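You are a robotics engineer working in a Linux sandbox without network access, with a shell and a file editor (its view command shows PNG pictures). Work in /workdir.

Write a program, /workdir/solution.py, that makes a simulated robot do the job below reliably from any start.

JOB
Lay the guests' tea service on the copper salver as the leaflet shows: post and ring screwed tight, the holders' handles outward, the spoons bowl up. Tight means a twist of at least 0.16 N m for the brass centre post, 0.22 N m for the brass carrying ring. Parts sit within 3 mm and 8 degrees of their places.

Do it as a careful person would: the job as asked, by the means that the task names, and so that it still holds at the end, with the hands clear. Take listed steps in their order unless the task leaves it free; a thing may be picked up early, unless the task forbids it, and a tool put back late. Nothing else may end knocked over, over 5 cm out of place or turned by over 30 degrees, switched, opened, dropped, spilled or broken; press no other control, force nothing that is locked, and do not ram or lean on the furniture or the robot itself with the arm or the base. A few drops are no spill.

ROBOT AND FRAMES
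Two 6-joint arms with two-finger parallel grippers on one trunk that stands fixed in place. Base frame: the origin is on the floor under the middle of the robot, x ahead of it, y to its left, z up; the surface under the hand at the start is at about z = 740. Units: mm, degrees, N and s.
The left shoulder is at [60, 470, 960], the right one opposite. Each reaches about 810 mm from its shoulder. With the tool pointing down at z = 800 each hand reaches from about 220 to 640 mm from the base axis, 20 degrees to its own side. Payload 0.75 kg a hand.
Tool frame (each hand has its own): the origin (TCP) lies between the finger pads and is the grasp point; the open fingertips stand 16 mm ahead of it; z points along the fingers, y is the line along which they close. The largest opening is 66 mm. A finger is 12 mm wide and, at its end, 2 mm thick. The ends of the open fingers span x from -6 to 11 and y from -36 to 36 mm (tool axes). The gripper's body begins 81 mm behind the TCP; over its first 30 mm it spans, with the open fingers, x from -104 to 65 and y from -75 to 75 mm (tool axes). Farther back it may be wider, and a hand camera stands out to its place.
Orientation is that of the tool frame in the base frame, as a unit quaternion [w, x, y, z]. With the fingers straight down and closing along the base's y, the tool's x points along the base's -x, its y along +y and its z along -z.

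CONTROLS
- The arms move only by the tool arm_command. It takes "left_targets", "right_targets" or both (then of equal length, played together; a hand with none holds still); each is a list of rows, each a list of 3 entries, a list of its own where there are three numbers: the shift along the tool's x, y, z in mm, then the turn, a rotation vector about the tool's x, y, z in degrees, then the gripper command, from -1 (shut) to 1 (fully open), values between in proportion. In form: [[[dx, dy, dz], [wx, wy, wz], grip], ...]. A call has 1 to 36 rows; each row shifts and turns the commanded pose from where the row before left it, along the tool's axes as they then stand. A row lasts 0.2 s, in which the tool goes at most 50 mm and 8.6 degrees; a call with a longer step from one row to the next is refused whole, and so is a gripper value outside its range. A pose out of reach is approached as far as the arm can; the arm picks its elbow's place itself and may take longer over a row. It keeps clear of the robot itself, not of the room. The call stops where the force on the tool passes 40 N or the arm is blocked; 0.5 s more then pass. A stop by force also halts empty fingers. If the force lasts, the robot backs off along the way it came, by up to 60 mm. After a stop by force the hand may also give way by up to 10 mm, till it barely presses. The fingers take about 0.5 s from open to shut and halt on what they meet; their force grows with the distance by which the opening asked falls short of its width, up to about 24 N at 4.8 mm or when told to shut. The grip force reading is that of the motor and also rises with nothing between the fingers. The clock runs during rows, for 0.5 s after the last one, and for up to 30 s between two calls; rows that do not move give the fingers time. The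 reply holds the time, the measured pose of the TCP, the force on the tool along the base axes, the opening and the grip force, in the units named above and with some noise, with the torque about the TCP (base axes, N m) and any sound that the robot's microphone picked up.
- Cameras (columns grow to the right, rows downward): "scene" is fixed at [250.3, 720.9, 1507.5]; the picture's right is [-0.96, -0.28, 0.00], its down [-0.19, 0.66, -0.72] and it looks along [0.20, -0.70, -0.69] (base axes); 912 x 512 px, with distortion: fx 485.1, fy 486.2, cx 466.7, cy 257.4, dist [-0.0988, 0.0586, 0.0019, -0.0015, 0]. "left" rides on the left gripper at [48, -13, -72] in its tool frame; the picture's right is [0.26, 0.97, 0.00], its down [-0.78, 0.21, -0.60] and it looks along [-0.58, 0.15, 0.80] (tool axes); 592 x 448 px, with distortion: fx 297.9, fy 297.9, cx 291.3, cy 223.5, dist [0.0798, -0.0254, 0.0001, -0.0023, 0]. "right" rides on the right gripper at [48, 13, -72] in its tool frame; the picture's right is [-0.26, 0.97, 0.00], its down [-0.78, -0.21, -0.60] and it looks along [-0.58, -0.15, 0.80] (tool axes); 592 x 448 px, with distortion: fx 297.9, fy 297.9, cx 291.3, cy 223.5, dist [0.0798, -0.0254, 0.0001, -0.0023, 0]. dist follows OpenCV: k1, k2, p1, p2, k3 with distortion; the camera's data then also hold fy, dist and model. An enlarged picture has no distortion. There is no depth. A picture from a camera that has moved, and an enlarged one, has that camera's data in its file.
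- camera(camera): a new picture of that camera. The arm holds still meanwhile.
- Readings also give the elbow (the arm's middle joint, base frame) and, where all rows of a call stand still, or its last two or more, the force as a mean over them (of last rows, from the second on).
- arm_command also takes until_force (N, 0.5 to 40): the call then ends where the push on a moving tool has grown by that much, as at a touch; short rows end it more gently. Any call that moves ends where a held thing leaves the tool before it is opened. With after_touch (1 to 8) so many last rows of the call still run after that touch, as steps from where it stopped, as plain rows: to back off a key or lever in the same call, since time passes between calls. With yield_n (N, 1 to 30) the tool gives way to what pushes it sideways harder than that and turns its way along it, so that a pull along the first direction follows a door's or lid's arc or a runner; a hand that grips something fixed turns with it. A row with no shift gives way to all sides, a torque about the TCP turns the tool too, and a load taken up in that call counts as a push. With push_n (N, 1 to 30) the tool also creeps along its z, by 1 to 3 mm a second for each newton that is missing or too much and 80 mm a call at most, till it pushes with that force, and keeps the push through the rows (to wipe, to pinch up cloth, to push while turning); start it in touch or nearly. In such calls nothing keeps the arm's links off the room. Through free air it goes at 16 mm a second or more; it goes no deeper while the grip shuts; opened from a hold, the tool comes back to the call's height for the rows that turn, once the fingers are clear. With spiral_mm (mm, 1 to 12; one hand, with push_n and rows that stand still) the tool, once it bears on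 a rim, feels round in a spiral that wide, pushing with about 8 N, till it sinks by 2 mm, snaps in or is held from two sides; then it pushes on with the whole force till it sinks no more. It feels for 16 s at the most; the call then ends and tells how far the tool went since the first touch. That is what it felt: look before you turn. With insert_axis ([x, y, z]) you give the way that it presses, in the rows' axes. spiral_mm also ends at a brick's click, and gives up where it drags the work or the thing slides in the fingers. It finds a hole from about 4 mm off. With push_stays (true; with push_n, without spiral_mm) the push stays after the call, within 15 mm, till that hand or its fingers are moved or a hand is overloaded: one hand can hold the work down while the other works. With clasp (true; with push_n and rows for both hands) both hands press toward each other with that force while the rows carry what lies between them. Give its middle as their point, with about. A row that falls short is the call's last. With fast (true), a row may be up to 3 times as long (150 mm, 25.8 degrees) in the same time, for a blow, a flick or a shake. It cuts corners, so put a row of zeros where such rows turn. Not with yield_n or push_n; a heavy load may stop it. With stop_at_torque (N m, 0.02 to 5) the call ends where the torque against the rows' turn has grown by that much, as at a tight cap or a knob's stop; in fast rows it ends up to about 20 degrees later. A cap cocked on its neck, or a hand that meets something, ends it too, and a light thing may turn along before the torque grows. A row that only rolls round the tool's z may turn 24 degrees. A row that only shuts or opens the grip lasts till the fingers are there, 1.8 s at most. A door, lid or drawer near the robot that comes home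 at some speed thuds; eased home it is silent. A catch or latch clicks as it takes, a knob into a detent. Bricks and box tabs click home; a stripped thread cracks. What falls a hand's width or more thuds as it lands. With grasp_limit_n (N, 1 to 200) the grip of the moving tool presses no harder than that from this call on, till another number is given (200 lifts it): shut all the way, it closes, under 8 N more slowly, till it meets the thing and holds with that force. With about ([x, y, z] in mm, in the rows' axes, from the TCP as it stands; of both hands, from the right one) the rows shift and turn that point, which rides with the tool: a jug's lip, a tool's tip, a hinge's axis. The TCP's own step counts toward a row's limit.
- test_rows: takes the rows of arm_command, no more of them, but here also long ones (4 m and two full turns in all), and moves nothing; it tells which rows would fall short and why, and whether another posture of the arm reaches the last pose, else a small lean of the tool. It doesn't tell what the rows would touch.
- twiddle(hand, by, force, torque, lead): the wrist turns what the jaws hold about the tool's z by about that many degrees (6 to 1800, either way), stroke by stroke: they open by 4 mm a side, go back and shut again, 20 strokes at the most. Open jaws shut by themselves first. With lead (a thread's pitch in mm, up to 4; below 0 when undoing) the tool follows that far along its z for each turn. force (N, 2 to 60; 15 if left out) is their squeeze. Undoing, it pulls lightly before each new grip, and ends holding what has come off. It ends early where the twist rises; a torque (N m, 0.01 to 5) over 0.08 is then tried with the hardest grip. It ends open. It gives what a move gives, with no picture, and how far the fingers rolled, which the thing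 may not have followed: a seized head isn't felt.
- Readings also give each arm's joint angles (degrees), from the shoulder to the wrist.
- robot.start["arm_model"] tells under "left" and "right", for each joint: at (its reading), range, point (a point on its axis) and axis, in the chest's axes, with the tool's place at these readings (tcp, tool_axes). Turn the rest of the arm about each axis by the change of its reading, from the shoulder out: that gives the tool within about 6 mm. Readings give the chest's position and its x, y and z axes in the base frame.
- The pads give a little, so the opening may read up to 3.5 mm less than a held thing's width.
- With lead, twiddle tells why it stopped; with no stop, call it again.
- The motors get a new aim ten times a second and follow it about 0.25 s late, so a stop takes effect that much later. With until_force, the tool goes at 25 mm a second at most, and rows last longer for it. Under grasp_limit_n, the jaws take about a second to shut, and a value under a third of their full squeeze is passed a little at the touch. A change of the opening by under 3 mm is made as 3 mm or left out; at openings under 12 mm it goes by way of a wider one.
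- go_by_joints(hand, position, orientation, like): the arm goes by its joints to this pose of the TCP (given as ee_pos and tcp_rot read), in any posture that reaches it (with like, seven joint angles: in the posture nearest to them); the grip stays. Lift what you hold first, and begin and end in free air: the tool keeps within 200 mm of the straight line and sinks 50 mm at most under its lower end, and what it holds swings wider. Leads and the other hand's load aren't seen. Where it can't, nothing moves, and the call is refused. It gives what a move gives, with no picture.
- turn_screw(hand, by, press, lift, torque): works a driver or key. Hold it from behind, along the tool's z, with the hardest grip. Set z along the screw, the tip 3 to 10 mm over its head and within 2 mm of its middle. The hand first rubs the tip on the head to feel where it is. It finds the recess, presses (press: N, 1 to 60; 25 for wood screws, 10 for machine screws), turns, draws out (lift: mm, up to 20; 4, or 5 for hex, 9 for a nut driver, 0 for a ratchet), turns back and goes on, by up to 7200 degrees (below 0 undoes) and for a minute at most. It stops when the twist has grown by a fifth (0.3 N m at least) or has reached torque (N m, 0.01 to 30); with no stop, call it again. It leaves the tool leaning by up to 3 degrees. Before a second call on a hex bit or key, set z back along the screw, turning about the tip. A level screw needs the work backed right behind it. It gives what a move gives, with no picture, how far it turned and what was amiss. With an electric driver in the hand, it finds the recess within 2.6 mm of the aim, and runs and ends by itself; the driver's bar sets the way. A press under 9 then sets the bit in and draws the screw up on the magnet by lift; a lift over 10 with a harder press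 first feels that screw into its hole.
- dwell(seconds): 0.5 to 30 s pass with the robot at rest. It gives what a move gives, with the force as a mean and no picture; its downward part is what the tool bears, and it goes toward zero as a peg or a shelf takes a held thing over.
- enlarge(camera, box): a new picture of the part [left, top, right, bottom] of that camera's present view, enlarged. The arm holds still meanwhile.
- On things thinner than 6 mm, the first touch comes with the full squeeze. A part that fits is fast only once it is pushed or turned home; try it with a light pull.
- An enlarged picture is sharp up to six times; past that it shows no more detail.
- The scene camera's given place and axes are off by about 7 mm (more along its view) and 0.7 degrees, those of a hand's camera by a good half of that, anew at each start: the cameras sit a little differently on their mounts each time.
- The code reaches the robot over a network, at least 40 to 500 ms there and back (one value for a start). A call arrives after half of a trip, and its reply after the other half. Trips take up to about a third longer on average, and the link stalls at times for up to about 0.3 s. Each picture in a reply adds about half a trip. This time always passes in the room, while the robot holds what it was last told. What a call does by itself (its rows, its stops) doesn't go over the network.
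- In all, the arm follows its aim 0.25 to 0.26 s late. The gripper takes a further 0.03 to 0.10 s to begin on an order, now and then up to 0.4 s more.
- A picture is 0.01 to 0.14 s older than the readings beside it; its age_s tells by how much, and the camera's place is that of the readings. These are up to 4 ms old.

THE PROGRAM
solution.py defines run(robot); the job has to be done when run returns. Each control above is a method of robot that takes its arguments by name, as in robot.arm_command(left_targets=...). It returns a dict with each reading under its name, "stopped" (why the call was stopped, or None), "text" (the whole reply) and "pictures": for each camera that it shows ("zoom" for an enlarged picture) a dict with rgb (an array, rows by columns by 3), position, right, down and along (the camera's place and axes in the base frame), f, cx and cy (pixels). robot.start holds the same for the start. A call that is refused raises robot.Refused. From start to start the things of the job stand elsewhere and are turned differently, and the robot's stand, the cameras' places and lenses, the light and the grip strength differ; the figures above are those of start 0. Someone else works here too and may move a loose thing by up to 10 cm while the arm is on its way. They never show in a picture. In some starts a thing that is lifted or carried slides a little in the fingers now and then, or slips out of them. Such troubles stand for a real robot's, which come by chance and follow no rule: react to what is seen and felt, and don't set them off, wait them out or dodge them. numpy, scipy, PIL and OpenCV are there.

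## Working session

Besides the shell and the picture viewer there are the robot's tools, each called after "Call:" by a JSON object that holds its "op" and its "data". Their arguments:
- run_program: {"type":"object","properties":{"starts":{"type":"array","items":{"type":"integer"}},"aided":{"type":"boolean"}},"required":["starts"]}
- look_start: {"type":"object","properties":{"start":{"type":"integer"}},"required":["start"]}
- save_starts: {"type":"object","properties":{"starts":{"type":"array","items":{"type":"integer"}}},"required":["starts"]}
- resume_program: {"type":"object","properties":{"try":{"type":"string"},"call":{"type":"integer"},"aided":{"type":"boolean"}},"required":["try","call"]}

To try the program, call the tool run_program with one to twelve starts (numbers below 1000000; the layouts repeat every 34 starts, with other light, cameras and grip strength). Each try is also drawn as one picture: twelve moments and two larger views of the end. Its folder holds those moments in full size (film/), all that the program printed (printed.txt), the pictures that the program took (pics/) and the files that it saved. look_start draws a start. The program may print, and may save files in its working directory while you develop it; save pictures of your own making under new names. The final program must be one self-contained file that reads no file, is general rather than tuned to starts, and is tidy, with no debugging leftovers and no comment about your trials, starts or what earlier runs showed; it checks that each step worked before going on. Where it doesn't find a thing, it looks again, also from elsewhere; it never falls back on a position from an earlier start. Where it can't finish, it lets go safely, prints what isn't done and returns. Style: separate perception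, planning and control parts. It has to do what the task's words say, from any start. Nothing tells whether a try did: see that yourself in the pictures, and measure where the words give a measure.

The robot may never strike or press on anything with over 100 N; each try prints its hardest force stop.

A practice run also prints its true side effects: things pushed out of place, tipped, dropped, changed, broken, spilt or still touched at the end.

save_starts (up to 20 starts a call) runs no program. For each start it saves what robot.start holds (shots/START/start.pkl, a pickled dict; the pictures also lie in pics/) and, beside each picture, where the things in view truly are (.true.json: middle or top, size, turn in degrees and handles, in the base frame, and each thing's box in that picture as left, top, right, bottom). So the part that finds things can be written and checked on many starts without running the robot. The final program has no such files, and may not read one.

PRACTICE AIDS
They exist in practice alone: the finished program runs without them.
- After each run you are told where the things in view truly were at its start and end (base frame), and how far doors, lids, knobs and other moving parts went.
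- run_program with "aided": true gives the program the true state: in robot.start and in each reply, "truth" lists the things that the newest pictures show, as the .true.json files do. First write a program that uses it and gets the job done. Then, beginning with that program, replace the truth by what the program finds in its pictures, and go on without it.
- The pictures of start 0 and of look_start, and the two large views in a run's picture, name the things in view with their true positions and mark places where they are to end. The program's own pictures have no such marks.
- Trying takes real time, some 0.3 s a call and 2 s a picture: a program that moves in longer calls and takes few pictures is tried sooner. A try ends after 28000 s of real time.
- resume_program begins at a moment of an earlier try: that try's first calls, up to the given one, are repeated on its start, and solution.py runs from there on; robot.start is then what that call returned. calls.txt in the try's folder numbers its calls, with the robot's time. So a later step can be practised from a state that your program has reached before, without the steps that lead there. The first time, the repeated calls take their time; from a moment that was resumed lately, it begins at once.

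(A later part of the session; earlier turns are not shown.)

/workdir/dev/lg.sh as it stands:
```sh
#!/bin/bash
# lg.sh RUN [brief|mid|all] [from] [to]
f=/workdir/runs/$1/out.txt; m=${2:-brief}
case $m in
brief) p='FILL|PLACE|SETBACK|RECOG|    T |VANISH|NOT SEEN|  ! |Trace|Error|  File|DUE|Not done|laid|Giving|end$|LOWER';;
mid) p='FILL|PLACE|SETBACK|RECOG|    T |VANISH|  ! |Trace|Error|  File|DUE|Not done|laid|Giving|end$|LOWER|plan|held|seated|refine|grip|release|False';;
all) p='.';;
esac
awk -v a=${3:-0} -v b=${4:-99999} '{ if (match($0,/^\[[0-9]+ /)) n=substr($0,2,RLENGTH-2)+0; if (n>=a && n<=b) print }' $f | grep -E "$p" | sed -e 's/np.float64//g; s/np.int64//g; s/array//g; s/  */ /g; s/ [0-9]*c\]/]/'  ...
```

```bash
cd /workdir; cat src/d_planning.py
```

```text
# ======================================================================================================================
# Planning
# ======================================================================================================================

JOINT_LOW = np.array([-130, -95, 24, -110, 9, -166]) * DEG
JOINT_HIGH = np.array([130, 69, 166, 110, 121, 166]) * DEG
JOINT_EASE = np.array([10, 6, 22, 50, 23, 20]) * DEG       # nearer than this to a limit, a posture is less welcome
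LONGEST_SPAN, EASY_SPAN = 600.0, 592.0                      # from the shoulder to the wrist
EASY_EFFORT, MOST_EFFORT = 10.2, 11.9                       # N m; between these the shoulder lifts only slowly
CARRY_HEIGHT = 852.0                                        # over all loose things but the post, wherever they may be
HOVER = 12.0                                                # over the rim that a thing is put into
RELAY_COST = 4.0                                            # of setting a thing down and taking it anew
CLOSE_COST = 8.0                                            # of a pose that leaves next to no room


def strain(joints):
    """A cost that grows towards the limits of the joints; infinite beyond them."""
    room = np.minimum(joints - JOINT_LOW, JOINT_HIGH - joints)
    return np.where(np.all(room > 0, -1), np.sum(np.maximum(1 - room / JOINT_EASE, 0) ** 2, -1), np.inf)


def within_reach(hand, tools, point=np.zeros(3), span=LONGEST_SPAN):
    """The tool pose(s), leaned about a point of the tool as far as the arm's length demands, and those leans."""
    pivot = carry(tools, point)
    to_wrist, to_shoulder = wrist_of(tools) - pivot, SHOULDER[hand] - pivot
    a, b = norm(to_wrist), norm(to_shoulder)
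    lean = np.maximum(np.arccos(np.clip(np.sum(to_wrist * to_shoulder, -1) / (a * b), -1, 1))
                      - np.arccos(np.clip((a * a + b * b - span ** 2) / (2 * a * b), -1, 1)), 0)
    return turned_about(pivot, unit(np.cross(to_wrist, to_shoulder)) * lean[..., None]) @ tools, lean


def between(start, end, count):
    """Poses along the straight way from one pose to another, both included."""
    share = np.linspace(0, 1, count)[:, None]
    poses = start @ to_pose(share * to_step(inverse(start) @ end))
    poses[:, :3, 3] = start[:3, 3] + share * (end[:3, 3] - start[:3, 3])
    return poses


class Clutter:
    """All that the arm has to keep clear of: a height map grown by several margins, and the column on the salver.

    The column's dish overhangs, so it is kept as a table of distances by radius and height instead. `close` is the
    cost of going very close to things.
    """

    STEP, LOW, SIZE = 2.5, np.array([0.0, -700.0]), np.array([400, 640])
    MARGINS = (0, 2.5, 5, 7.5, 10, 15)

    def __init__(self, world, without=None, unseen=0.0, close=CLOSE_COST):
        self.finger_costs = np.array([np.inf, close, 2, 0.8, 0.3, 0.1, 0])          # by the number of margins that are kept
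        self.body_costs = np.array([np.inf, np.inf, close, 3, 1.2, 0.4, 0])
        mat, salver = world.calibration.mat(), world.calibration.salver()
        column = [thing for thing in world.others(without) if thing.place is not None and thing.kind in (POST, DISH, RING)]
        self.axis, free = salver[:3, 3].astype(np.float32), np.ones((64, 220), np.uint8)
        for thing in column:
            free[self.column_cells(carry(thing.pose, thing.kind.fine_skin))] = 0
        self.column = cv2.distanceTransform(free, cv2.DIST_L2, 5)
        cells = np.column_stack(grid(*(low + self.STEP * np.arange(size) for low, size in zip(self.LOW, self.SIZE)), [0]))
        tops = np.maximum(self.surroundings(world, cells), unseen)
        points = np.vstack([carry(salver, SALVER_SKIN), carry(mat, MAT_SKIN)] + [
            carry(thing.pose, thing.kind.skin) for thing in world.others(without) if thing not in column])
        np.maximum.at(tops, self.cells(points), points[:, 2])
        tops, ground = (layer.reshape(self.SIZE).astype(np.float32) for layer in (tops, world.level(cells)))
        self.maps = []
        for margin in self.MARGINS:
            disc = cv2.getStructuringElement(cv2.MORPH_ELLIPSE, (2 * int(margin / self.STEP) + 1,) * 2)
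            self.maps.append(np.maximum(cv2.dilate(tops, disc) + margin, cv2.dilate(ground, disc) + 0.4 * margin - 1.2).ravel())

    @staticmethod
    def surroundings(world, cells):
        """The heights of the robot's own stand, of the leaflet, and of what else may stand behind the mat."""
        back = inverse(world.calibration.mat())
        x, y, _ = carry(back, cells).T
        beside = [points[:, 1].min() - 12 for points in (carry(back @ thing.pose, thing.kind.hull) for thing in world.things)
                  if points[:, 0].max() > LEAFLET_FOOT and points[:, 1].min() > 100]
        leaflet = (x > LEAFLET_FOOT) & (y > LEAFLET_SPAN[0]) & (y < min(beside + [LEAFLET_SPAN[1]]))
        return np.max([np.where(leaflet, np.minimum(TABLE_Z + 2.5 * (x - LEAFLET_FOOT), 1020), 0),
                       np.where((x > LEAFLET_FOOT - 15) & (y <= LEAFLET_SPAN[0] - 100), TABLE_Z + 50, 0),
                       np.where(cells[:, 0] < 178, 838, 0)]
                      + [np.where(norm(cells[:, :2] - shoulder[:2]) < 95, 1030, 0) for shoulder in SHOULDER.values()], 0)

    def keep_off(self, hand, joints, distance):
        """Adds an arm, with all that lies under it and so far about it."""
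        frames, taken = joint_frames(hand, joints), np.zeros(self.SIZE, np.uint8)
        corners = np.array([(frames[i][1::-1, 3] - self.LOW[::-1]) / self.STEP for i in (2, 3, 6)], np.int32)
        cv2.polylines(taken, [corners], False, 1, int(2 * distance / self.STEP))
        self.maps = [np.where(taken.ravel(), np.float32(np.inf), heights) for heights in self.maps]
        return self

    def cells(self, points):
        i, j = (np.clip((points[..., axis] - np.float32(self.LOW[axis])) * np.float32(1 / self.STEP) + np.float32(0.5),
                        0, int(self.SIZE[axis]) - 1).astype(np.int32) for axis in (X, Y))
        return i * int(self.SIZE[1]) + j

    def column_cells(self, points):
        x, y, z = (points[..., axis] - self.axis[axis] for axis in (X, Y, Z))
        return np.minimum(np.sqrt(x * x + y * y) + 0.5, 63).astype(np.int32), np.clip(z + 0.5, 0, 219).astype(np.int32)

    def margins_kept(self, points, sag=0.0):
        """For each set of points, how many of the margins all of them keep."""
        cells, heights = self.cells(points), points[..., 2] - np.float32(sag)
        kept, live = np.full(len(points), len(self.maps)), np.arange(len(points))
        for heightmap in self.maps[::-1]:
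            live = live[np.any(heights[live] < heightmap[cells[live]], 1)]
            kept[live] -= 1
        gap = self.column[self.column_cells(points[kept > 0])].min(1, initial=99)
        kept[kept > 0] = np.minimum(kept[kept > 0], np.searchsorted(self.MARGINS, gap - 1))
        return kept

    def room(self, hand, joints, openings, load=np.zeros((0, 3)), stride=1):
        """The margins that the fingers and their load keep, and those that the rest of the arm keeps."""
        frames = joint_frames(hand, joints)
        tools = frames[-1].astype(np.float32)
        finger, kept = FINGER_SKIN[::stride].astype(np.float32), []
        for side in (1, -1):
            moved = tools @ shift(y=side * np.broadcast_to(openings, len(tools)) / 2).astype(np.float32)
            kept.append(self.margins_kept(carry(moved, finger * np.float32([1, side, 1]))))
        kept.append(self.margins_kept(carry(tools, load.astype(np.float32))))
        body = np.concatenate([carry(tools, BODY_SKIN[hand][::stride].astype(np.float32)),
                               carry(frames[3].astype(np.float32), FOREARM_SKIN[::stride].astype(np.float32))], 1)
        return np.min(kept, 0), self.margins_kept(body, 3.0)

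    def cost(self, hand, joints, openings):
        costs = np.zeros(len(joints))
        for stride in (13, 1):
            live = np.isfinite(costs)
            fingers, body = self.room(hand, joints[live], openings[live], stride=stride)
            costs[live] = self.finger_costs[fingers] + self.body_costs[body]
        return costs


class Grasp:
    """One or many ways to hold a thing: the tool's pose in the thing's frame, and what goes with it.

    The fingers come from `back` behind it with that `opening`, pass the thing's side for the last `depth` of the way,
    and close to the `width`. `mass` is that of the thing.
    """

    def __init__(self, *fields):
        self.fields = [np.asarray(field) for field in fields]
        self.pose, self.width, self.opening, self.back, self.depth, self.cost, self.mass = self.fields

    def __getitem__(self, index):
        return Grasp(*(field[index] for field in self.fields))

    def shifted_to(self, pose):
        return Grasp(pose, *self.fields[1:])

    def suits(self, gap):
        """Whether the fingers may stand at that gap in this grasp; their pads give, and so does a wide thing."""
        return 0.94 * self.width - 4.7 < gap < self.width + 3

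    @property
    def runout(self):
        """How far the thing is from turning true when the wrist rolls; infinite for a hoop that is held edge to edge."""
        point, along = self.pose[..., :3, 3], self.pose[..., :3, 2]
        return np.where(self.width < 30, norm(point[..., :2] + 4 * along[..., :2]) + 60 * (np.pi - tilt_of(self.pose)), np.inf)

    @property
    def coaxial(self):
        return self.runout < 2


def touches(kind, pose, opening, margin):
    """Whether the gripper at a pose in the thing's frame comes within the margin of the thing."""
    points = carry(inverse(pose), kind.skin).astype(np.float32)
    near = on_finger(points[(np.abs(points[:, 0]) < 32) & (points[:, 2] < FINGERTIP + 3)], opening)
    return (FINGER.contains(near[near[:, 1] > -3], margin).any()
            or any(body.contains(points[points[:, 2] < -62], 6).any() for body in GRIPPER_BODY.values()))


@functools.cache
def grasps_of(kind):
    """The grasps in which only the pads touch a thing of the kind; for a round one, those with one heading."""
    pitches = np.r_[np.arange(-60, 61, 5), 68, 76, np.arange(90, 271, 18), -76, -68] * DEG
    rows = []
    for site in kind.sites:
        opening = site.opening
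        nearby = kind.fine_skin[norm(kind.fine_skin - site.point) < opening / 2 + 35]
        for heading, pitch in itertools.product(site.headings, pitches):
            poses = (shift(*site.point) @ turn(Z, heading - np.pi / 2) @ shift(np.arange(-6, 7, 2) if site.slack else [0])
                     @ turn(Y, np.pi + pitch) @ shift(-site.aside, 0, site.depth - FINGERTIP))
            (width, middle), pose = min(((pinch(carry(inverse(pose), nearby), opening), pose) for pose in poses),
                                        key=lambda option: option[0][0])
            pose = pose @ shift(y=middle * (site.slack > 0))
            if width < site.width + site.slack + 0.5 and not any(touches(kind, pose @ shift(z=-gap), opening, 1.5) for gap in (0, 25)):
                back = max(40, FINGERTIP + 15 - carry(inverse(pose), kind.hull)[:, 2].min())
                cost = site.hold + site.swivel * abs(wrap(pitch))
                rows.append((pose, max(width, site.width), opening, back, site.depth + 8, cost, kind.mass))
    return Grasp(*zip(*rows))


def handling_costs(clutter, hand, poses, grasps, depth):
    """The cost of taking a thing from each of the poses, or of leaving it there, with each of the grasps.

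    `depth` is how far the thing has to move straight up or down there.
    """
    tools = poses[:, None] @ grasps.pose
    costs = np.where(tools[..., 2, 2] < -0.15, 0.3 * (1 + tools[..., 2, 2]) + 2 * np.abs(tools[..., 2, 1]), np.inf)
    live = np.nonzero(np.isfinite(costs))
    joints = joints_for(hand, within_reach(hand, tools[live])[0])
    efforts = effort(hand, joints, grasps.mass[live[1]])
    costs[live] += strain(joints) + np.where(efforts < MOST_EFFORT, 2 * np.maximum(efforts - EASY_EFFORT, 0), np.inf)
    for share_back, rise, most_lean in ((0, 0, 2), (0, depth, 3), (0, depth + HOVER, 5), (0.5, 0, 4), (1, 0, 8)):
        live = np.nonzero(np.isfinite(costs))
        for part in np.array_split(np.arange(len(live[0])), len(live[0]) // 500 + 1):
            index = live[0][part], live[1][part]
            station, lean = within_reach(hand, shift(z=rise) @ tools[index] @ shift(z=-share_back * grasps.back[index[1]]))
            joints = joints_for(hand, station)
            cost = np.where(lean < most_lean * DEG, 0.2 * strain(joints) + lean / (most_lean * DEG), np.inf)
            fine = np.isfinite(cost)
            if (rise != depth or not rise) and fine.any():
                cost[fine] += (0.4 if share_back or rise else 1) * clutter.cost(hand, joints[fine], grasps.opening[index[1]][fine])
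            costs[index] += cost
    return costs


class Place:
    """Where a thing may be put: its pose, the turns about its axis that will do, with their costs, and its depth.

    A thing with a `foot` of some radius may be let go slightly tipped, and then settles by itself. On a thread,
    `skew_cost` is that of a grasp that won't do for screwing.
    """

    def __init__(self, pose, depth=0.0, spins=(0.0,), spin_costs=0.0, name=None, skew_cost=0.0, foot=0.0):
        self.pose, self.depth, self.name, self.skew_cost, self.foot = pose, depth, name, skew_cost, foot
        self.poses, self.pose_costs = pose @ turn(Z, spins), np.broadcast_to(spin_costs, len(spins))

    def allow_tipping(self):
        tips = shift(z=self.foot * np.sin(TIP)) @ turn(Z, circle(6)) @ turn(X, TIP) @ turn(Z, -circle(6))
        self.poses = np.vstack([self.poses, *(self.pose @ tips[:, None] @ inverse(self.pose) @ self.poses)])
        self.pose_costs, self.foot = np.concatenate([self.pose_costs] + 6 * [self.pose_costs + 1.0]), 0.0

    def costs(self, clutter, hand, grasps):
        costs = handling_costs(clutter, hand, self.poses, grasps, self.depth) + self.pose_costs[:, None]
        return costs + np.where(grasps.coaxial, 0, self.skew_cost)


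TIP = 5 * DEG
FEET = {HOLDER: 20.0, GLASS: 17.5, LID: 29.0}
ANY_SPIN = circle(24)
DEPTHS = {POST: 10.0, DISH: 44.0, RING: 10.0, HOLDER: 7.0, GLASS: 22.0, LID: 6.0, SPOON: 40.0}


def places_for(world, kind):
    """The places of a kind on the salver, from the hardest to reach to the easiest.

    A thing that goes into another one is aimed halfway between its true place and the other's mouth.
    """
    poses, below = world.calibration.salver() @ LAYOUT[kind], {GLASS: HOLDER, LID: GLASS}.get(kind)
    for thing in world.of_kind(below):
        if thing.place is not None:
            poses[thing.place, :2, 3] = (poses[thing.place, :2, 3] + carry(thing.pose, below.height * UP)[:2]) / 2
    spins = np.zeros(1) if kind is HOLDER else circle(24 if kind.period else 48)
    spin_costs = 0.8 * np.abs(wrap(spins - SPOON_SPIN, np.pi)) * (kind is SPOON)
    places = [Place(pose, DEPTHS[kind], spins, spin_costs, name, 2.5 * (kind in TIGHT), FEET.get(kind, 0.0))
< truncated lines 260-272 >
...:
        spins = np.arange(-75, 91, 15) * DEG
        return Place(thing.pose, DEPTHS[kind], spins, 1.5 * spins ** 2)
    return Place(thing.pose, DEPTHS[kind] * on_salver(world, thing), (0.0,) if kind.period else ANY_SPIN,
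                 skew_cost=0 if thing.place is None else np.inf)


def free_spots(world, thing, radius):
    """Spots on the mat with so much room about them, apart from the thing; those first that both hands reach."""
    mat, salver = world.calibration.mat(), world.calibration.salver()
    others = np.vstack([carry(other.pose, other.kind.hull) for other in world.others(thing)] + [carry(mat, MAT_SKIN)])
    spots = carry(mat, np.column_stack(grid(*(np.arange(low + radius + 4, high - radius - 4, 12)
                                              for low, high in MAT_EXTENT.T), [0])))
    free = np.minimum(cKDTree(others[:, :2]).query(spots[:, :2])[0], norm(spots[:, :2] - salver[:2, 3]) - SALVER_RADIUS)
    farthest = np.max([norm(spots[:, :2] - shoulder[:2]) for shoulder in SHOULDER.values()], 0)
    order = np.argsort(farthest - 3 * np.minimum(free - radius, 45))
    chosen = []
    for spot in spots[order[free[order] > radius + 10]]:
        if len(chosen) < 12 and all(norm(spot - other) > 50 for other in chosen):
            chosen.append(spot)
    return np.reshape(chosen, (-1, 3))


def stopovers(world, thing, lean=0):
    """Free places where the thing may be set down with that lean, to be taken anew."""
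    kind = thing.kind
    if lean:
        spots = free_spots(world, thing, kind.shape.radius)[:4]
        return [Place(pose, 0.0, (0.0,) if kind.period else ANY_SPIN)
                for pose in stood(kind, rest_turns(kind, lean)[::5], spots, spots[:, 2]).reshape(-1, 4, 4)]
    if kind is SPOON:
        return [Place(pose, DEPTHS[kind], ANY_SPIN) for pose in world.empty_sockets()]
    return [Place(shift(*spot), 0.0, circle(12) if kind.period else ANY_SPIN)
            for spot in free_spots(world, thing, norm(kind.hull[:, :2]).max())]


def last_resorts(world, thing, pose):
    """The place that a held thing came from, and free places where it may be left with the lean that it has at the pose."""
    spots, turns = free_spots(world, thing, thing.kind.shape.radius), turn(Z, circle(8)) @ shift(*-pose[:3, 3]) @ pose
    return [origin_of(world, thing)] + [Place(pose) for pose in stood(thing.kind, turns, spots, spots[:, 2]).reshape(-1, 4, 4)]


class Transfer:
    """A plan to take a thing with one hand and put it down; `via` is the place, if that isn't yet its own."""

    def __init__(self, cost, thing=None, hand=None, via=None, grasp_costs=None, tipping=False):
        self.cost, self.thing, self.hand, self.via, self.grasp_costs = cost, thing, hand, via, grasp_costs
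        self.tipping, self.grasp = tipping, None

    def misgivings(self):
        """The costs that a failure with the chosen grasp adds to all grasps, most to those like it."""
        if self.grasp is None:
            return 1.0
        steps = to_step(inverse(self.grasp.pose) @ grasps_of(self.thing.kind).pose)
        return 0.3 + 1.2 * np.exp(-norm(steps[:, :3]) / 15 - norm(steps[:, 3:]) / (25 * DEG))


def plan_transfer(world, things, place, penalties, close):
    """The best way to bring one of the things to the place, or at least nearer to it; None if there is none.

    `penalties` maps a thing and a hand to the cost of each grasp that earlier failures add; `close` is as for Clutter.
    """
    kind = things[0].kind
    grasps, clutters = grasps_of(kind), {thing: Clutter(world, thing, close=close) for thing in things}
    taking = {(thing, hand): origin_of(world, thing).costs(clutters[thing], hand, grasps).min(0) + grasps.cost
              + penalties.get((thing, hand), 0) for thing in things for hand in SIDE}
    ease = {thing: min(taking[thing, hand].min() for hand in SIDE) for thing in things}
    things = sorted((thing for thing in things if np.isfinite(ease[thing])), key=ease.get)
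    if not things:
        return None
    if kind is SPOON:
        # A spoon in a tube bars the way to the stands behind it, so the awkward ones go first.
        things = [max(things, key=ease.get)]
    clutter = clutters[things[0]] if len(things) == 1 else Clutter(world, close=close)
    leaving = {hand: place.costs(clutter, hand, grasps).min(0) for hand in SIDE}
    tipping = place.foot and min((costs + grasps.cost).min() for costs in leaving.values()) > 2.5
    if tipping:
        place.allow_tipping()
        leaving = {hand: place.costs(clutter, hand, grasps).min(0) for hand in SIDE}
    best = min((Transfer((taking[thing, hand] + leaving[hand]).min(), thing, hand, None, leaving[hand], tipping)
                for thing in things for hand in SIDE), key=lambda plan: plan.cost)
    for thing in things:
        if ease[thing] + RELAY_COST > best.cost or thing.place is not None:
            break
        for via in stopovers(world, thing):
            there = {hand: via.costs(clutters[thing], hand, grasps) for hand in SIDE}
            if not kind.period:
                there = {hand: costs.min(0, keepdims=True) for hand, costs in there.items()}
            onward = np.min([(there[hand] + leaving[hand] + grasps.cost).min(1) for hand in SIDE], 0)
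            for hand in SIDE:
                totals = (there[hand] + taking[thing, hand]).min(1) + onward + RELAY_COST
                if totals.min() < best.cost:
                    spin = totals.argmin()
                    stop = Place(via.poses[spin], via.depth) if kind.period else via
                    best = Transfer(totals.min(), thing, hand, stop, there[hand][spin])
            if best.cost < 2 * RELAY_COST:
                return best
    if np.isfinite(best.cost):
        return best
    return plan_righting(world, things, taking, clutters) if things[0].place is None else None


def plan_righting(world, things, taking, clutters):
    """A transfer that leaves one of the things upright, or else lying so that it can be set upright; or None."""
    kind = things[0].kind
    best, grasps = Transfer(np.inf), grasps_of(kind)
    from_the_top = np.where(tilt_of(grasps.pose) > (117 - kind.rights_from) * DEG, grasps.cost, np.inf)
    for thing in things:
        for lean in sorted({kind.rights_from, *kind.rests}):
            for via in stopovers(world, thing, lean) if lean < min(tilt_of(thing.pose) / DEG + 10, 140) else ():
                if norm(via.pose[:2, 3] - thing.pose[:2, 3]) < 30 and not lean or best.cost < lean / 10:
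                    continue
                there = {hand: via.costs(clutters[thing], hand, grasps).min(0) for hand in SIDE}
                onward = min((costs + from_the_top).min() for costs in there.values()) + lean / 10
                best = min([best] + [Transfer((there[hand] + taking[thing, hand]).min() + onward, thing, hand, via, there[hand])
                                     for hand in SIDE], key=lambda plan: plan.cost)
    return best if np.isfinite(best.cost) else None


def plan_grip(world, plan, penalty, near=None):
    """The grasp for a transfer and the tool's pose for it, if need be near a given one; None if there is none."""
    origin, grasps = origin_of(world, plan.thing), grasps_of(plan.thing.kind)
    costs = origin.costs(Clutter(world, plan.thing), plan.hand, grasps) + grasps.cost + plan.grasp_costs + penalty
    tools = origin.poses[:, None] @ grasps.pose
    if near is not None:
        costs += 4 * norm(to_step(inverse(near) @ tools)[..., 3:]) + 0.02 * norm(tools[..., :3, 3] - near[:3, 3])
    spin, index = np.unravel_index(costs.argmin(), costs.shape)
    return (index, tools[spin, index]) if np.isfinite(costs.min()) else None


def plan_release(clutter, hand, grasp, places, near=None):
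    """The first of the places that a held thing can be put in, and its pose there; None if there is none."""
    for place in places:
        costs = place.costs(clutter, hand, grasp[None])[:, 0]
        if near is not None:
            costs += 4 * norm(to_step(inverse(near) @ place.poses @ grasp.pose)[..., 3:])
        if np.isfinite(costs.min()):
            return place, place.poses[costs.argmin()]
    return None


def rising(hand, joints, lift):
    """The joint angles along a straight lift; the tool leans where the arm would be too short."""
    start = tool_pose(hand, joints)
    span = np.linspace(max(norm(wrist_of(start) - SHOULDER[hand]), EASY_SPAN), EASY_SPAN, 12)
    tools = within_reach(hand, shift(*np.linspace(np.zeros(3), lift, 12).T) @ start, span=span)[0]
    way = np.unwrap(np.vstack([joints, joints_for(hand, tools)[1:]]), axis=0)
    way = way[:np.argmax(np.r_[np.isnan(way).any(1), True])]
    return np.clip(way, np.minimum(JOINT_LOW, joints), np.maximum(JOINT_HIGH, joints))


def plan_route(clutter, hand, start, goal, opening, load=np.zeros((0, 3)), lowest=CARRY_HEIGHT):
    """Legs of joint angles from start to goal: up, across and down, as low as is free; None if no height is."""
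    def kept(leg):
        return np.minimum(*clutter.room(hand, leg, opening, load))

    def way_up(joints, height):
        tool = tool_pose(hand, joints)
        rise = max(0, height - carry(tool, np.vstack([[0, opening / 2, FINGERTIP], [0, -opening / 2, FINGERTIP], load]))[:, 2].min())
        drifts = np.zeros(2), 0.3 * unit(tool[:2, 3] - clutter.axis[:2]), -0.6 * tool[:2, 2]
        ways = [rising(hand, joints, rise * np.r_[drift, 1]) for drift in drifts]
        way, margins = max(((way, kept(way)) for way in ways), key=lambda option: (option[1].min(), option[1].mean()))
        return way if margins.min() >= min(margins[0], 4) else None

    for height in np.arange(lowest, 1130, 22) if np.isfinite(goal).all() else ():
        up, down = way_up(start, height), way_up(goal, height)
        if up is not None and down is not None:
            across = np.linspace(up[-1], down[-1], int(np.abs(down[-1] - up[-1]).max() / (1.5 * DEG)) + 3)
            if kept(across).min() == len(clutter.MARGINS):
                return [up, across, down[::-1]]
    return None


SIGHT_SPAN, SIGHT_CELLS = np.array([0.88, 0.66]), 41        # the tangents of half the cameras' angles of view


@functools.cache
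def sight_of(hand):
    """Which directions of a hand's camera the open fingers leave free."""
    rays = np.column_stack(grid(*(np.linspace(-span, span, SIGHT_CELLS) for span in SIGHT_SPAN), [1]))
    hidden = fingers_hide(carry(CAMERA_MOUNT[hand], 300 * rays), CAMERA_MOUNT[hand][:3, 3], FULL_OPENING, 5)
    return np.pad(~hidden.reshape(SIGHT_CELLS, SIGHT_CELLS)[1:-1, 1:-1], 1)


def coverage(hand, cameras, spots):
    """How well, from 0 to 1, a camera at each of the poses shows what stands at each of the spots."""
    shown = 1
    for height in (0, 45):
        ahead = carry(inverse(cameras), spots + height * UP)
        slant = ahead[..., :2] / np.maximum(ahead[..., 2:], 1) / SIGHT_SPAN
        index = np.round((np.clip(slant, -1, 1) + 1) * (SIGHT_CELLS - 1) / 2).astype(int)
        shown = shown * sight_of(hand)[index[..., 0], index[..., 1]]
    distance = norm(spots - cameras[..., None, :3, 3])
    steepness = (cameras[..., None, 2, 3] - spots[:, 2]) / distance
    return shown * np.clip((450 - distance) / 170, 0, 1) * np.clip((steepness - 0.45) / 0.25, 0, 1)


def viewpoints(clutter, hand, targets, slants, distances):
    """Random poses of a hand's camera from which it looks at the targets, with their postures; only those that are free."""
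    azimuth, spin, slant, distance = RANDOM.uniform(*np.array([(0, 2 * np.pi), (0, 2 * np.pi), slants, distances]).T,
                                                    (len(targets), 4)).T
    cameras = (shift(*targets.T) @ turn(Z, azimuth) @ turn(Y, np.pi + slant) @ turn(Z, spin) @ shift(z=-distance)
               @ turn(X, -20 * DEG))
    postures = joints_for(hand, cameras @ inverse(CAMERA_MOUNT[hand]))
    live = np.flatnonzero(strain(postures) < 0.5)[:600]
    live = live[np.minimum(*clutter.room(hand, postures[live], FULL_OPENING)) == len(clutter.MARGINS)]
    return cameras[live], postures[live]


def plan_look(clutter, hand, joints, spots, needs, earlier):
    """The posture whose picture does most for the spots' needs, and its gain.

    It keeps away from the places of the earlier views' cameras.
    """
    targets = spots[RANDOM.choice(len(spots), 5000, p=needs / needs.sum())]
    cameras, postures = viewpoints(clutter, hand, targets, (0, 0.8), (220, 340))
    if not len(cameras):
        return None, 0.0
    gains = coverage(hand, cameras, spots) @ needs
    merits = gains * (1 - 0.05 * np.abs(postures - joints).max(1))
    for view in earlier:
        merits *= np.clip(norm(cameras[:, :3, 3] - view.camera[:3, 3]) / 120, 0.3, 1)
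    return postures[merits.argmax()], gains[merits.argmax()]


def plan_watch(world, clutter, hand, joints, pose, across):
    """The postures from which a hand's camera best shows the handle of a spoon at a pose, looking along `across`."""
    handle = carry(pose, np.linspace(0, 50, 8)[:, None] * UP)
    cameras, postures = viewpoints(clutter, hand, np.tile(handle[0], (10000, 1)), (0.6, 1.05), (260, 460))
    rays = cameras[:, :3, 3] - handle[0]
    merits = np.abs(rays @ across) / norm(rays) ** 2 * (1 - 0.1 * np.abs(postures - joints).max(1))
    tried = np.argsort(-merits)[::4]
    for i in tried:
        merits[i] *= 1.1 - np.any([shape.hides(carry(inverse(at), handle), carry(inverse(at), cameras[i, :3, 3]))
                                   for shape, at in world.bodies()], 0).mean()
    return postures[tried[np.argsort(-merits[tried])[:6]]]


PULL, PULL_OPENING = 38.0, 40.0
EASY_DISTANCE = 556.0       # from a shoulder to where its hand works upright over the post


def plan_pull(world):
    """How to slide the salver nearer by one of its tubes: the hand, the tool's pose and the shift; None if needless."""
    salver = world.calibration.salver()
    hand, other = sorted(SIDE, key=lambda hand: norm((salver[:3, 3] - SHOULDER[hand])[:2]))
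    if norm((salver[:3, 3] - SHOULDER[hand])[:2]) < EASY_DISTANCE or norm((salver - world.calibration.mat())[:2, 3]) > 11:
        return None
    pulls = carry(turn(Z, circle(36)), [PULL, 0, 0])
    ends = (salver[:3, 3] + pulls)[:, :2]
    room = cKDTree(np.vstack([carry(thing.pose, thing.kind.hull)[:, :2] for thing in world.things])).query(ends)[0]
    pull = pulls[np.argmin(norm(ends - SHOULDER[hand][:2]) + 0.35 * norm(ends - SHOULDER[other][:2])
                           + 10 * np.maximum(SALVER_RADIUS + 12 - room, 0))]
    tube = max(salver @ TUBES, key=lambda tube: tube[:3, 3] @ pull)
    tools = tube @ turn(Z, circle(12)) @ turn(Y, np.pi) @ shift(-3, 0, -29)
    joints = joints_for(hand, tools)
    tools, joints = tools[np.isfinite(strain(joints))], joints[np.isfinite(strain(joints))]
    costs = strain(joints) + Clutter(world).cost(hand, joints, np.full(len(joints), PULL_OPENING))
    return (hand, tools[costs.argmin()], pull) if np.isfinite(costs).any() else None
```

```bash
cd /workdir; W=170 dev/lg.sh 038_start62 all 905 1075 | grep -vE "locate|checkpoint|^Setback" | grep -vE "refine" | awk '!(/seated/ && /sup 0\.[0-3]/)' | head -150
```

```text
[906 1481s] grip 29.0 gap 28.7 0.1
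[907 1483s] slide 70.0 err [ 1.93 0.39 -0.06] [-0.19 0.15 0.15] F [1.1, 3.1, -0.3]
[908 1484s] grip 40 gap 39.8 0.0
[909 1484s] seated lid [413.7 118.6 846.5] t0.1 y-54 moved [ 0.4 0.4 -0.8] sup 0.78 pre 1.22 [146.]
[909 1484s] PLACE lid 2 off [-1.3 -0.1 -2.7] tilt 0.1 yaw 127
[909 1484s] FILL spoon 0
[909 1484s] plan ('spoon', '[631.1 -15.3 751.8] t4.0 y74', 'left', (6.9), None)
[910 1494s] grip ((112), 'w', (4.8), ([620.17, -12.53, 853.28]), ([ 0.54, -0.5 , -0.68]))
[913 1501s] seated spoon [633. -16.2 751.7] t4.7 y86 moved [ 2. -1. -0.2] sup 0.63 pre 1.03 [109.]
[913 1501s] grip ((112), 'w', (4.8), ([620.93, -12.01, 852.92]), ([ 0.52, -0.53, -0.67]))
[914 1504s] slide 70.0 err [1.43 0.7 1.37] [-0.14 -0.16 -0.22] F [1.4, -2.0, 0.1]
[915 1505s] slide 70.0 err [-0.62 -0. 2.36] [0.04 0.11 0.02] F [-4.5, 3.7, -1.1]
[916 1505s] seated spoon [632.8 -16.2 751.6] t4.4 y87 moved [-0.2 0.1 -0. ] sup 0.66 pre 1.04 [127.]
[916 1505s] settle 0 err [-0.7 0.13 2.6 ]
[917 1510s] slide 22.0 err [0.66 0.18 2.65] [-0.19 -0.17 -0.05] F [2.1, -0.5, 0.1]
[919 1512s] settle 2 err [-0.02 0. -0.86]
[920 1515s] grip 0 gap 4.4 7.1
[921 1519s] slide 22.0 err [ 1.21 -0.22 -0.26] [-0.28 -2.03 -0.02] F [10.8, -8.6, 0.6]
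[922 1520s] slide 70.0 err [ 1.17 -0.38 1.08] [ 0.1 -0.41 -0.41] F [-5.5, 3.8, -0.7]
[923 1521s] slide 70.0 err [-1.47 0.35 -4.56] [ 0.04 -0.2 0.26] F [2.5, -2.2, -2.3]
[924 1523s] slide 70.0 err [ -2.29 2.94 -10.46] [-0.22 0.01 -0.17] F [13.3, -9.6, -1.8]
[924 1523s] SETBACK the spoon doesn't come up
[925 1526s] slide 22.0 err [-0.07 -0.44 -0.39] [ 0.16 -0.21 0.16] F [11.9, -8.4, 0.3]
[927 1528s] grip 31.8 gap 31.5 0.1
[928 1531s] slide 70.0 err [-0.91 -0.04 0.02] [-0.07 0.02 0.06] F [-1.2, -0.3, -1.2]
[929 1532s] grip 40 gap 40.5 0.1
[930 1532s] seated spoon [630. -18. 752.] t7.8 y127 moved [-2.1 -3.3 0.7] sup 0.81 pre 1.21 [114.]
[930 1532s] PLACE spoon None off [ 12.7 -97.7 -4.5] tilt 7.8 yaw 83
[930 1532s] FILL spoon 0
[930 1532s] plan ('spoon', '[630. -18. 752.] t7.8 y127', 'left', (6.3), None)
[930 1532s] grip ((111), 'w', (4.8), ([633.51, -3.39, 852.46]), ([ 0.55, -0.54, -0.64]))
[933 1536s] seated spoon [629.5 -17.4 752.4] t7.5 y127 moved [-0.6 0.5 0.4] sup 0.74 pre 1.08 [119.]
[933 1536s] grip ((112), 'w', (4.8), ([632.07, -2.65, 853.31]), ([ 0.51, -0.51, -0.69]))
[934 1539s] slide 70.0 err [-0.71 -1.39 2.83] [ 0.2 -0.07 -0.08] F [-0.4, 0.7, -0.6]
[935 1540s] slide 70.0 err [0.28 0.63 3.86] [-0.24 -0.04 0.07] F [-5.4, 3.2, -1.5]
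[936 1540s] seated spoon [629.3 -17.5 752.3] t7.6 y128 moved [-0.1 -0.1 -0. ] sup 0.74 pre 1.12 [134.]
[936 1540s] settle 0 err [0.6 0.6 3.93]
[937 1545s] slide 22.0 err [-1.71 0. -8.45] [-0.06 0.62 0.16] F [11.2, -8.3, -2.4]
[939 1548s] settle 2 err [ 0.37 -0.24 0.62]
[940 1551s] grip 0 gap 4.4 7.8
[941 1555s] slide 22.0 err [1.94 1.08 3.61] [-0.19 -1.09 -0.16] F [5.4, -4.1, 1.2]
[942 1556s] slide 70.0 err [ 0.27 -0.11 -0.94] [-0.06 -0.29 0.03] F [3.4, -2.9, 0.1]
[943 1558s] slide 70.0 err [-1.66 1.47 -9.58] [-0.04 0.06 -0.04] F [10.4, -8.4, -1.9]
[943 1558s] SETBACK the spoon doesn't come up
[944 1560s] slide 22.0 err [1.57 0.5 4.04] [ 0.06 -0.1 0.06] F [-5.9, 5.2, -1.6]
[946 1562s] grip 31.8 gap 31.3 0.1
[947 1565s] slide 70.0 err [-0.12 0.74 -1.84] [0.21 0. 0.2 ] F [7.4, -6.8, -0.7]
[948 1567s] grip 40 gap 40.3 0.1
[949 1567s] seated spoon [630.1 -17.3 752.1] t6.2 y142 moved [ -3.9 -3.3 -11. ] sup 0.75 pre 1.14 [101.]
[949 1567s] PLACE spoon None off [ 11.5 -95.8 -4.2] tilt 6.2 yaw 98
[949 1567s] FILL spoon 0
[949 1567s] plan ('spoon', '[630.1 -17.3 752.1] t6.2 y142', 'left', (8.0), None)
[949 1567s] grip ((39), 'w', (4.8), ([632.29, -6.29, 847.82]), ([ 0.53, -0.5 , -0.68]))
[951 1570s] seated spoon [630.5 -17.5 751.9] t6.2 y142 moved [ 0.5 -0.3 -0.2] sup 0.75 pre 1.12 [121.]
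[951 1570s] grip ((39), 'w', (4.8), ([634.1 , -7.11, 847.64]), ([ 0.52, -0.5 , -0.69]))
[952 1573s] slide 70.0 err [-1.03 -1.54 2.93] [ 0.01 -0.03 0.07] F [-6.2, 4.3, -1.5]
[953 1574s] slide 70.0 err [-1.95 -0.71 3.11] [ 0.19 -0.11 0.07] F [0.0, -0.7, -0.9]
[954 1574s] seated spoon [630.5 -17.3 752. ] t6.2 y141 moved [-0.1 0.2 0.1] sup 0.73 pre 1.08 [136.]
[955 1577s] settle 1 err [-0.1 -0.55 1.76]
[956 1581s] slide 22.0 err [ 1.34 -0.27 -0.29] [-0.12 -1.74 -0.03] F [4.4, -2.6, -1.5]
[957 1582s] settle 1 err [-0.02 -0.1 -1.13]
[958 1585s] grip 0 gap 4.4 7.9
[959 1589s] slide 22.0 err [ 2.11 -1.63 9.01] [-0.01 -1.81 -0.15] F [-7.2, 6.4, 0.1]
[960 1590s] slide 70.0 err [-0.51 0.28 -0.58] [ 0.03 -0.37 -0.02] F [5.7, -5.2, -0.7]
[961 1592s] slide 70.0 err [-1.65 1.28 -6.32] [ 0.01 0.05 -0.05] F [11.7, -10.6, -1.5]
[962 1593s] slide 70.0 err [ 0.31 -0.27 1.86] [ 0. -0.96 -0.11] F [-5.0, 4.0, -2.1]
[963 1595s] slide 70.0 err [-1.65 1.21 -2.43] [ 0.04 -1.08 -0.09] F [8.0, -8.4, -0.3]
[964 1596s] grip 0 gap 3.9 22.6
[964 1596s] DRAWN
[965 1596s] held spoon change [ 0. -0.5 0. -2.3 0. 0.8] foot [65. 3.2 65.8] dfoot [-0. 3. -0.1] [633.9 -14.6 809.1] t3.3 y143 sup 0.81 pre 1.11 [102.] gap 3.9
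[965 1596s] release (0, '[559.3 181.9 756. ] t0.0 y74', ([-0.24, -0.68, -0.69]))
[968 1606s] plan watch [-262.56 -67.42 206.4 ] [ 0.95 -0.3 -0.04]
[971 1614s] held spoon change [-0.6 0.3 -0.2 2.1 1.8 2.2] foot [66.4 3.6 63.6] dfoot [ 1.3 0.4 -2.2] [559.6 183.1 809.3] t1.9 y71 sup 0.78 pre 1.1 [102. 34.] gap 3.9
[971 1614s] release (0, '[559. 182.4 756. ] t0.0 y74', ([-0.21, -0.71, -0.67]))
[977 1626s] settle 5 err [ 0.9 -0.01 4.05]
[978 1627s] dip err [-2.51 1.17 -6.71] F [-7.0, 1.5, 0.8]
[979 1628s] slide 22.0 err [-1.94 0.99 -1.2 ] [ 1. -0.09 -0.55] F [-8.0, 3.4, 2.1]
[980 1629s] slide 22.0 err [0.12 0.2 0.25] [-0.08 0.25 -1.44] F [0.8, 0.7, 2.3]
[981 1630s] slide 22.0 err [ 1.41 -0.02 0.69] [0.34 0.17 0.8 ] F [-5.9, 2.4, 0.9]
[982 1632s] slide 22.0 err [ 1.07 -0.41 3.2 ] [ 0.44 -0.04 0.74] F [1.9, 0.4, 2.8]
[982 1632s] LOWER short 0.7
[984 1632s] held spoon NOT SEEN sup 0.75 pre 0.93 [76. 22.] gap 3.9
[984 1632s] LOWER beside False [ 0.85 -0.65]
[986 1636s] grip 31.8 gap 32.0 0.1
[987 1638s] slide 70.0 err [ 0.35 0.99 -2.86] [-0.01 -0.04 -0.38] F [10.0, -2.6, -2.1]
[988 1639s] grip 40 gap 40.0 0.0
[990 1639s] seated spoon [560.7 183.1 755.6] t4.7 y75 moved [ 0.7 1.9 -0.7] sup 0.78 pre 1.18 [114. 40.]
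[990 1639s] PLACE spoon 0 off [ 2.4 1.5 -0.6] tilt 4.7 yaw -59
[990 1639s] FILL spoon 1
[990 1639s] plan ('spoon', '[630. -58.1 751.8] t3.6 y91', 'right', (7.7), ([423.72, 52.45, 756. ]))
[992 1657s] grip ((57), 'w', (4.8), ([622.67, -63.8 , 843.72]), ([ 0.22, 0.68, -0.7 ]))
[995 1664s] seated spoon [630.6 -57.4 752. ] t4.4 y90 moved [1. 0.8 0.2] sup 0.68 pre 0.97 [78.]
[995 1664s] grip ((56), 'w', (4.8), ([621.81, -63.4 , 844.29]), ([ 0.23, 0.62, -0.75]))
[996 1667s] slide 70.0 err [-0.14 1.19 0.18] [ 0.1 0.05 -0.11] F [7.0, 3.5, -0.5]
[997 1668s] slide 70.0 err [0.24 3.29 2.9 ] [-0.02 0.19 -0.09] F [4.1, 2.4, 0.3]
[998 1668s] seated spoon [629.8 -58.4 752. ] t3.9 y88 moved [-0.6 -1. 0. ] sup 0.71 pre 1.02 [85.]
[999 1671s] settle 1 err [1.32 0.54 0.88]
[1000 1674s] slide 22.0 err [-0.42 1.05 0.87] [ 0.04 -0.13 -0.18] F [6.5, 3.4, -1.1]
[1002 1676s] settle 2 err [0.05 0.34 1.17]
[1003 1679s] grip 0 gap 4.4 7.1
[1004 1684s] slide 22.0 err [2.4 1.16 6.68] [-1.09 1.11 -0.24] F [-3.7, -3.3, 0.0]
[1005 1685s] slide 70.0 err [ 0.66 0.04 -2.17] [-0.33 0.31 -0.26] F [-0.9, -0.5, -0.9]
[1006 1687s] slide 70.0 err [-1.81 -0.89 -7.18] [-0.33 0.27 0.2 ] F [2.7, 0.9, -3.1]
[1007 1688s] slide 70.0 err [-0.57 0.13 -3.24] [-0.47 0.61 -0.16] F [10.5, 5.8, -0.2]
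[1008 1689s] slide 70.0 err [1.11 0.33 5.29] [-1.22 1.41 -0.38] F [-8.7, -5.4, -0.5]
[1009 1691s] grip 0 gap 4.1 22.1
[1009 1691s] DRAWN
[1010 1691s] held spoon change [ 7.4 -0.7 6.3 -110.1 -13.2 130.7] foot [-58.1 -14.1 74.6] dfoot [ -0.5 -13.8 -1.7] [620.3 -53.5 818.3] t6.2 y-98 sup 0.69 pre 0.85 [38.] g
[1010 1691s] release (None, '[423.5 51.7 756. ] t0.0 y-136', ([ 0.6 , 0.29, -0.75]))
[1014 1709s] plan watch [-227.34 189.14 187.66] [ 0.57 -0.81 0.14]
[1017 1714s] held spoon change [ 6.1 -0.6 5.8 -115.6 -22.9 134.8] foot [-59.1 -10.8 75. ] dfoot [-1. 3.3 0.4] [425.2 47.9 808. ] t2.1 y45 sup 0.57 pre 0.67 [34. 42.] gap 
[1017 1714s] release (None, '[423.7 52.4 756. ] t0.0 y29', ([ 0.64, 0.14, -0.76]))
[1021 1727s] plan watch [ 94.89 239.07 170.95] [ 0.33 -0.94 0.11]
[1024 1732s] held spoon change [ 9.3 0.7 5. 109.1 21.1 -137.4] foot [-50.2 -11.4 79.4] dfoot [ 8.8 -0.6 4.4] [432.3 58.3 810.9] t4.3 y-154 sup 0.63 pre 0.79 [42. 44.] gap
[1024 1732s] release (None, '[423.8 51.6 756. ] t0.0 y-151', ([ 0.59, 0.14, -0.8 ]))
[1025 1736s] slide 70.0 err [-1.69 -1.82 -1.99] [-0.12 -0.22 -0.05] F [0.7, 2.9, 0.7]
[1027 1736s] held spoon change [ 10.5 0.9 8.1 -106.1 -20.7 143.5] foot [-50.7 -9.4 79.5] dfoot [-0.5 2. 0.2] [422.8 46.8 805.9] t1.8 y29 sup 0.68 pre 0.87 [28. 51.] gap 4
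[1027 1736s] release (None, '[423.7 52.4 756. ] t0.0 y29', ([ 0.58, 0.16, -0.8 ]))
[1036 1752s] settle 8 err [ 1.84 3.65 10. ]
[1037 1753s] dip err [ 0.69 1.42 -2.87] F [-0.8, -1.8, 0.8]
[1038 1754s] slide 22.0 err [-0.16 -0.67 -0.43] [-0.47 -0.33 0.32] F [-1.7, -5.2, 1.4]
[1039 1756s] slide 22.0 err [ 2.02 -0.42 1.35] [ 0.26 -0.33 -0.22] F [-0.1, 1.0, 2.4]
[1040 1757s] slide 22.0 err [ 2.14 -1.4 2.42] [-0.15 -0.7 1.1 ] F [-1.1, -4.6, 2.9]
[1041 1758s] slide 22.0 err [ 2.27 -2.54 0.67] [-0.59 -1.09 0.65] F [-4.7, -9.5, 2.8]
[1042 1759s] slide 22.0 err [ 4.13 -1.15 2.8 ] [ 0.19 -0.68 0.41] F [5.1, 8.0, -1.0]
[1042 1759s] LOWER short 0.3
[1044 1759s] held spoon change [-0.1 -0. -0.4 -2.2 -1.7 2.1] foot [-52.7 -8.3 78. ] dfoot [-2. 1.1 -1.5] [425.7 49. 756.5] t2.0 y25 sup 0.66 pre 0.66 [25. 25.] gap 4.1
[1044 1759s] LOWER beside False [ 3.23 -2.79]
[1046 1764s] grip 31.8 gap 32.0 0.1
[1047 1766s] slide 70.0 err [-1.76 1.82 -0.18] [ 0.31 -0.07 0.16] F [0.9, 2.8, -1.0]
[1048 1767s] grip 40 gap 40.0 0.1
[1050 1767s] SETBACK the spoon isn't where it was
[1059 1798s] seated spoon [425.6 184.3 756. ] t2.9 y-147 moved [-0.4 -0.4 0. ] sup 0.49 pre 0.35 [ 0. 12. 38.]
[1059 1798s] RECOGNISE [-138.32 -149.1 ] [21.68 10.9 ] 0.88 True 3 views; missing ['spoon']
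[1072 1841s] RECOGNISE [-208.32 -219.1 ] [91.68 80.9 ] 0.8 True 8 views; missing [] 
 T spoon [467. 61. 758.] t90 None
[1072 1841s] FILL spoon 1
[1072 1841s] plan None
[1072 1841s] plan None
[1072 1841s] SETBACK there is no way to move the spoon
[1072 1841s] FILL spoon 1
[1072 1841s] plan None
[1072 1841s] plan None
[1072 1841s] SETBACK there is no way to move the spoon
[1072 1841s] FILL spoon 1
[1072 1841s] plan None
[1072 1841s] plan None
[1072 1841s] SETBACK there is no way to move the spoon
[1072 1841s] FILL spoon 1
[1072 1841s] plan None
```

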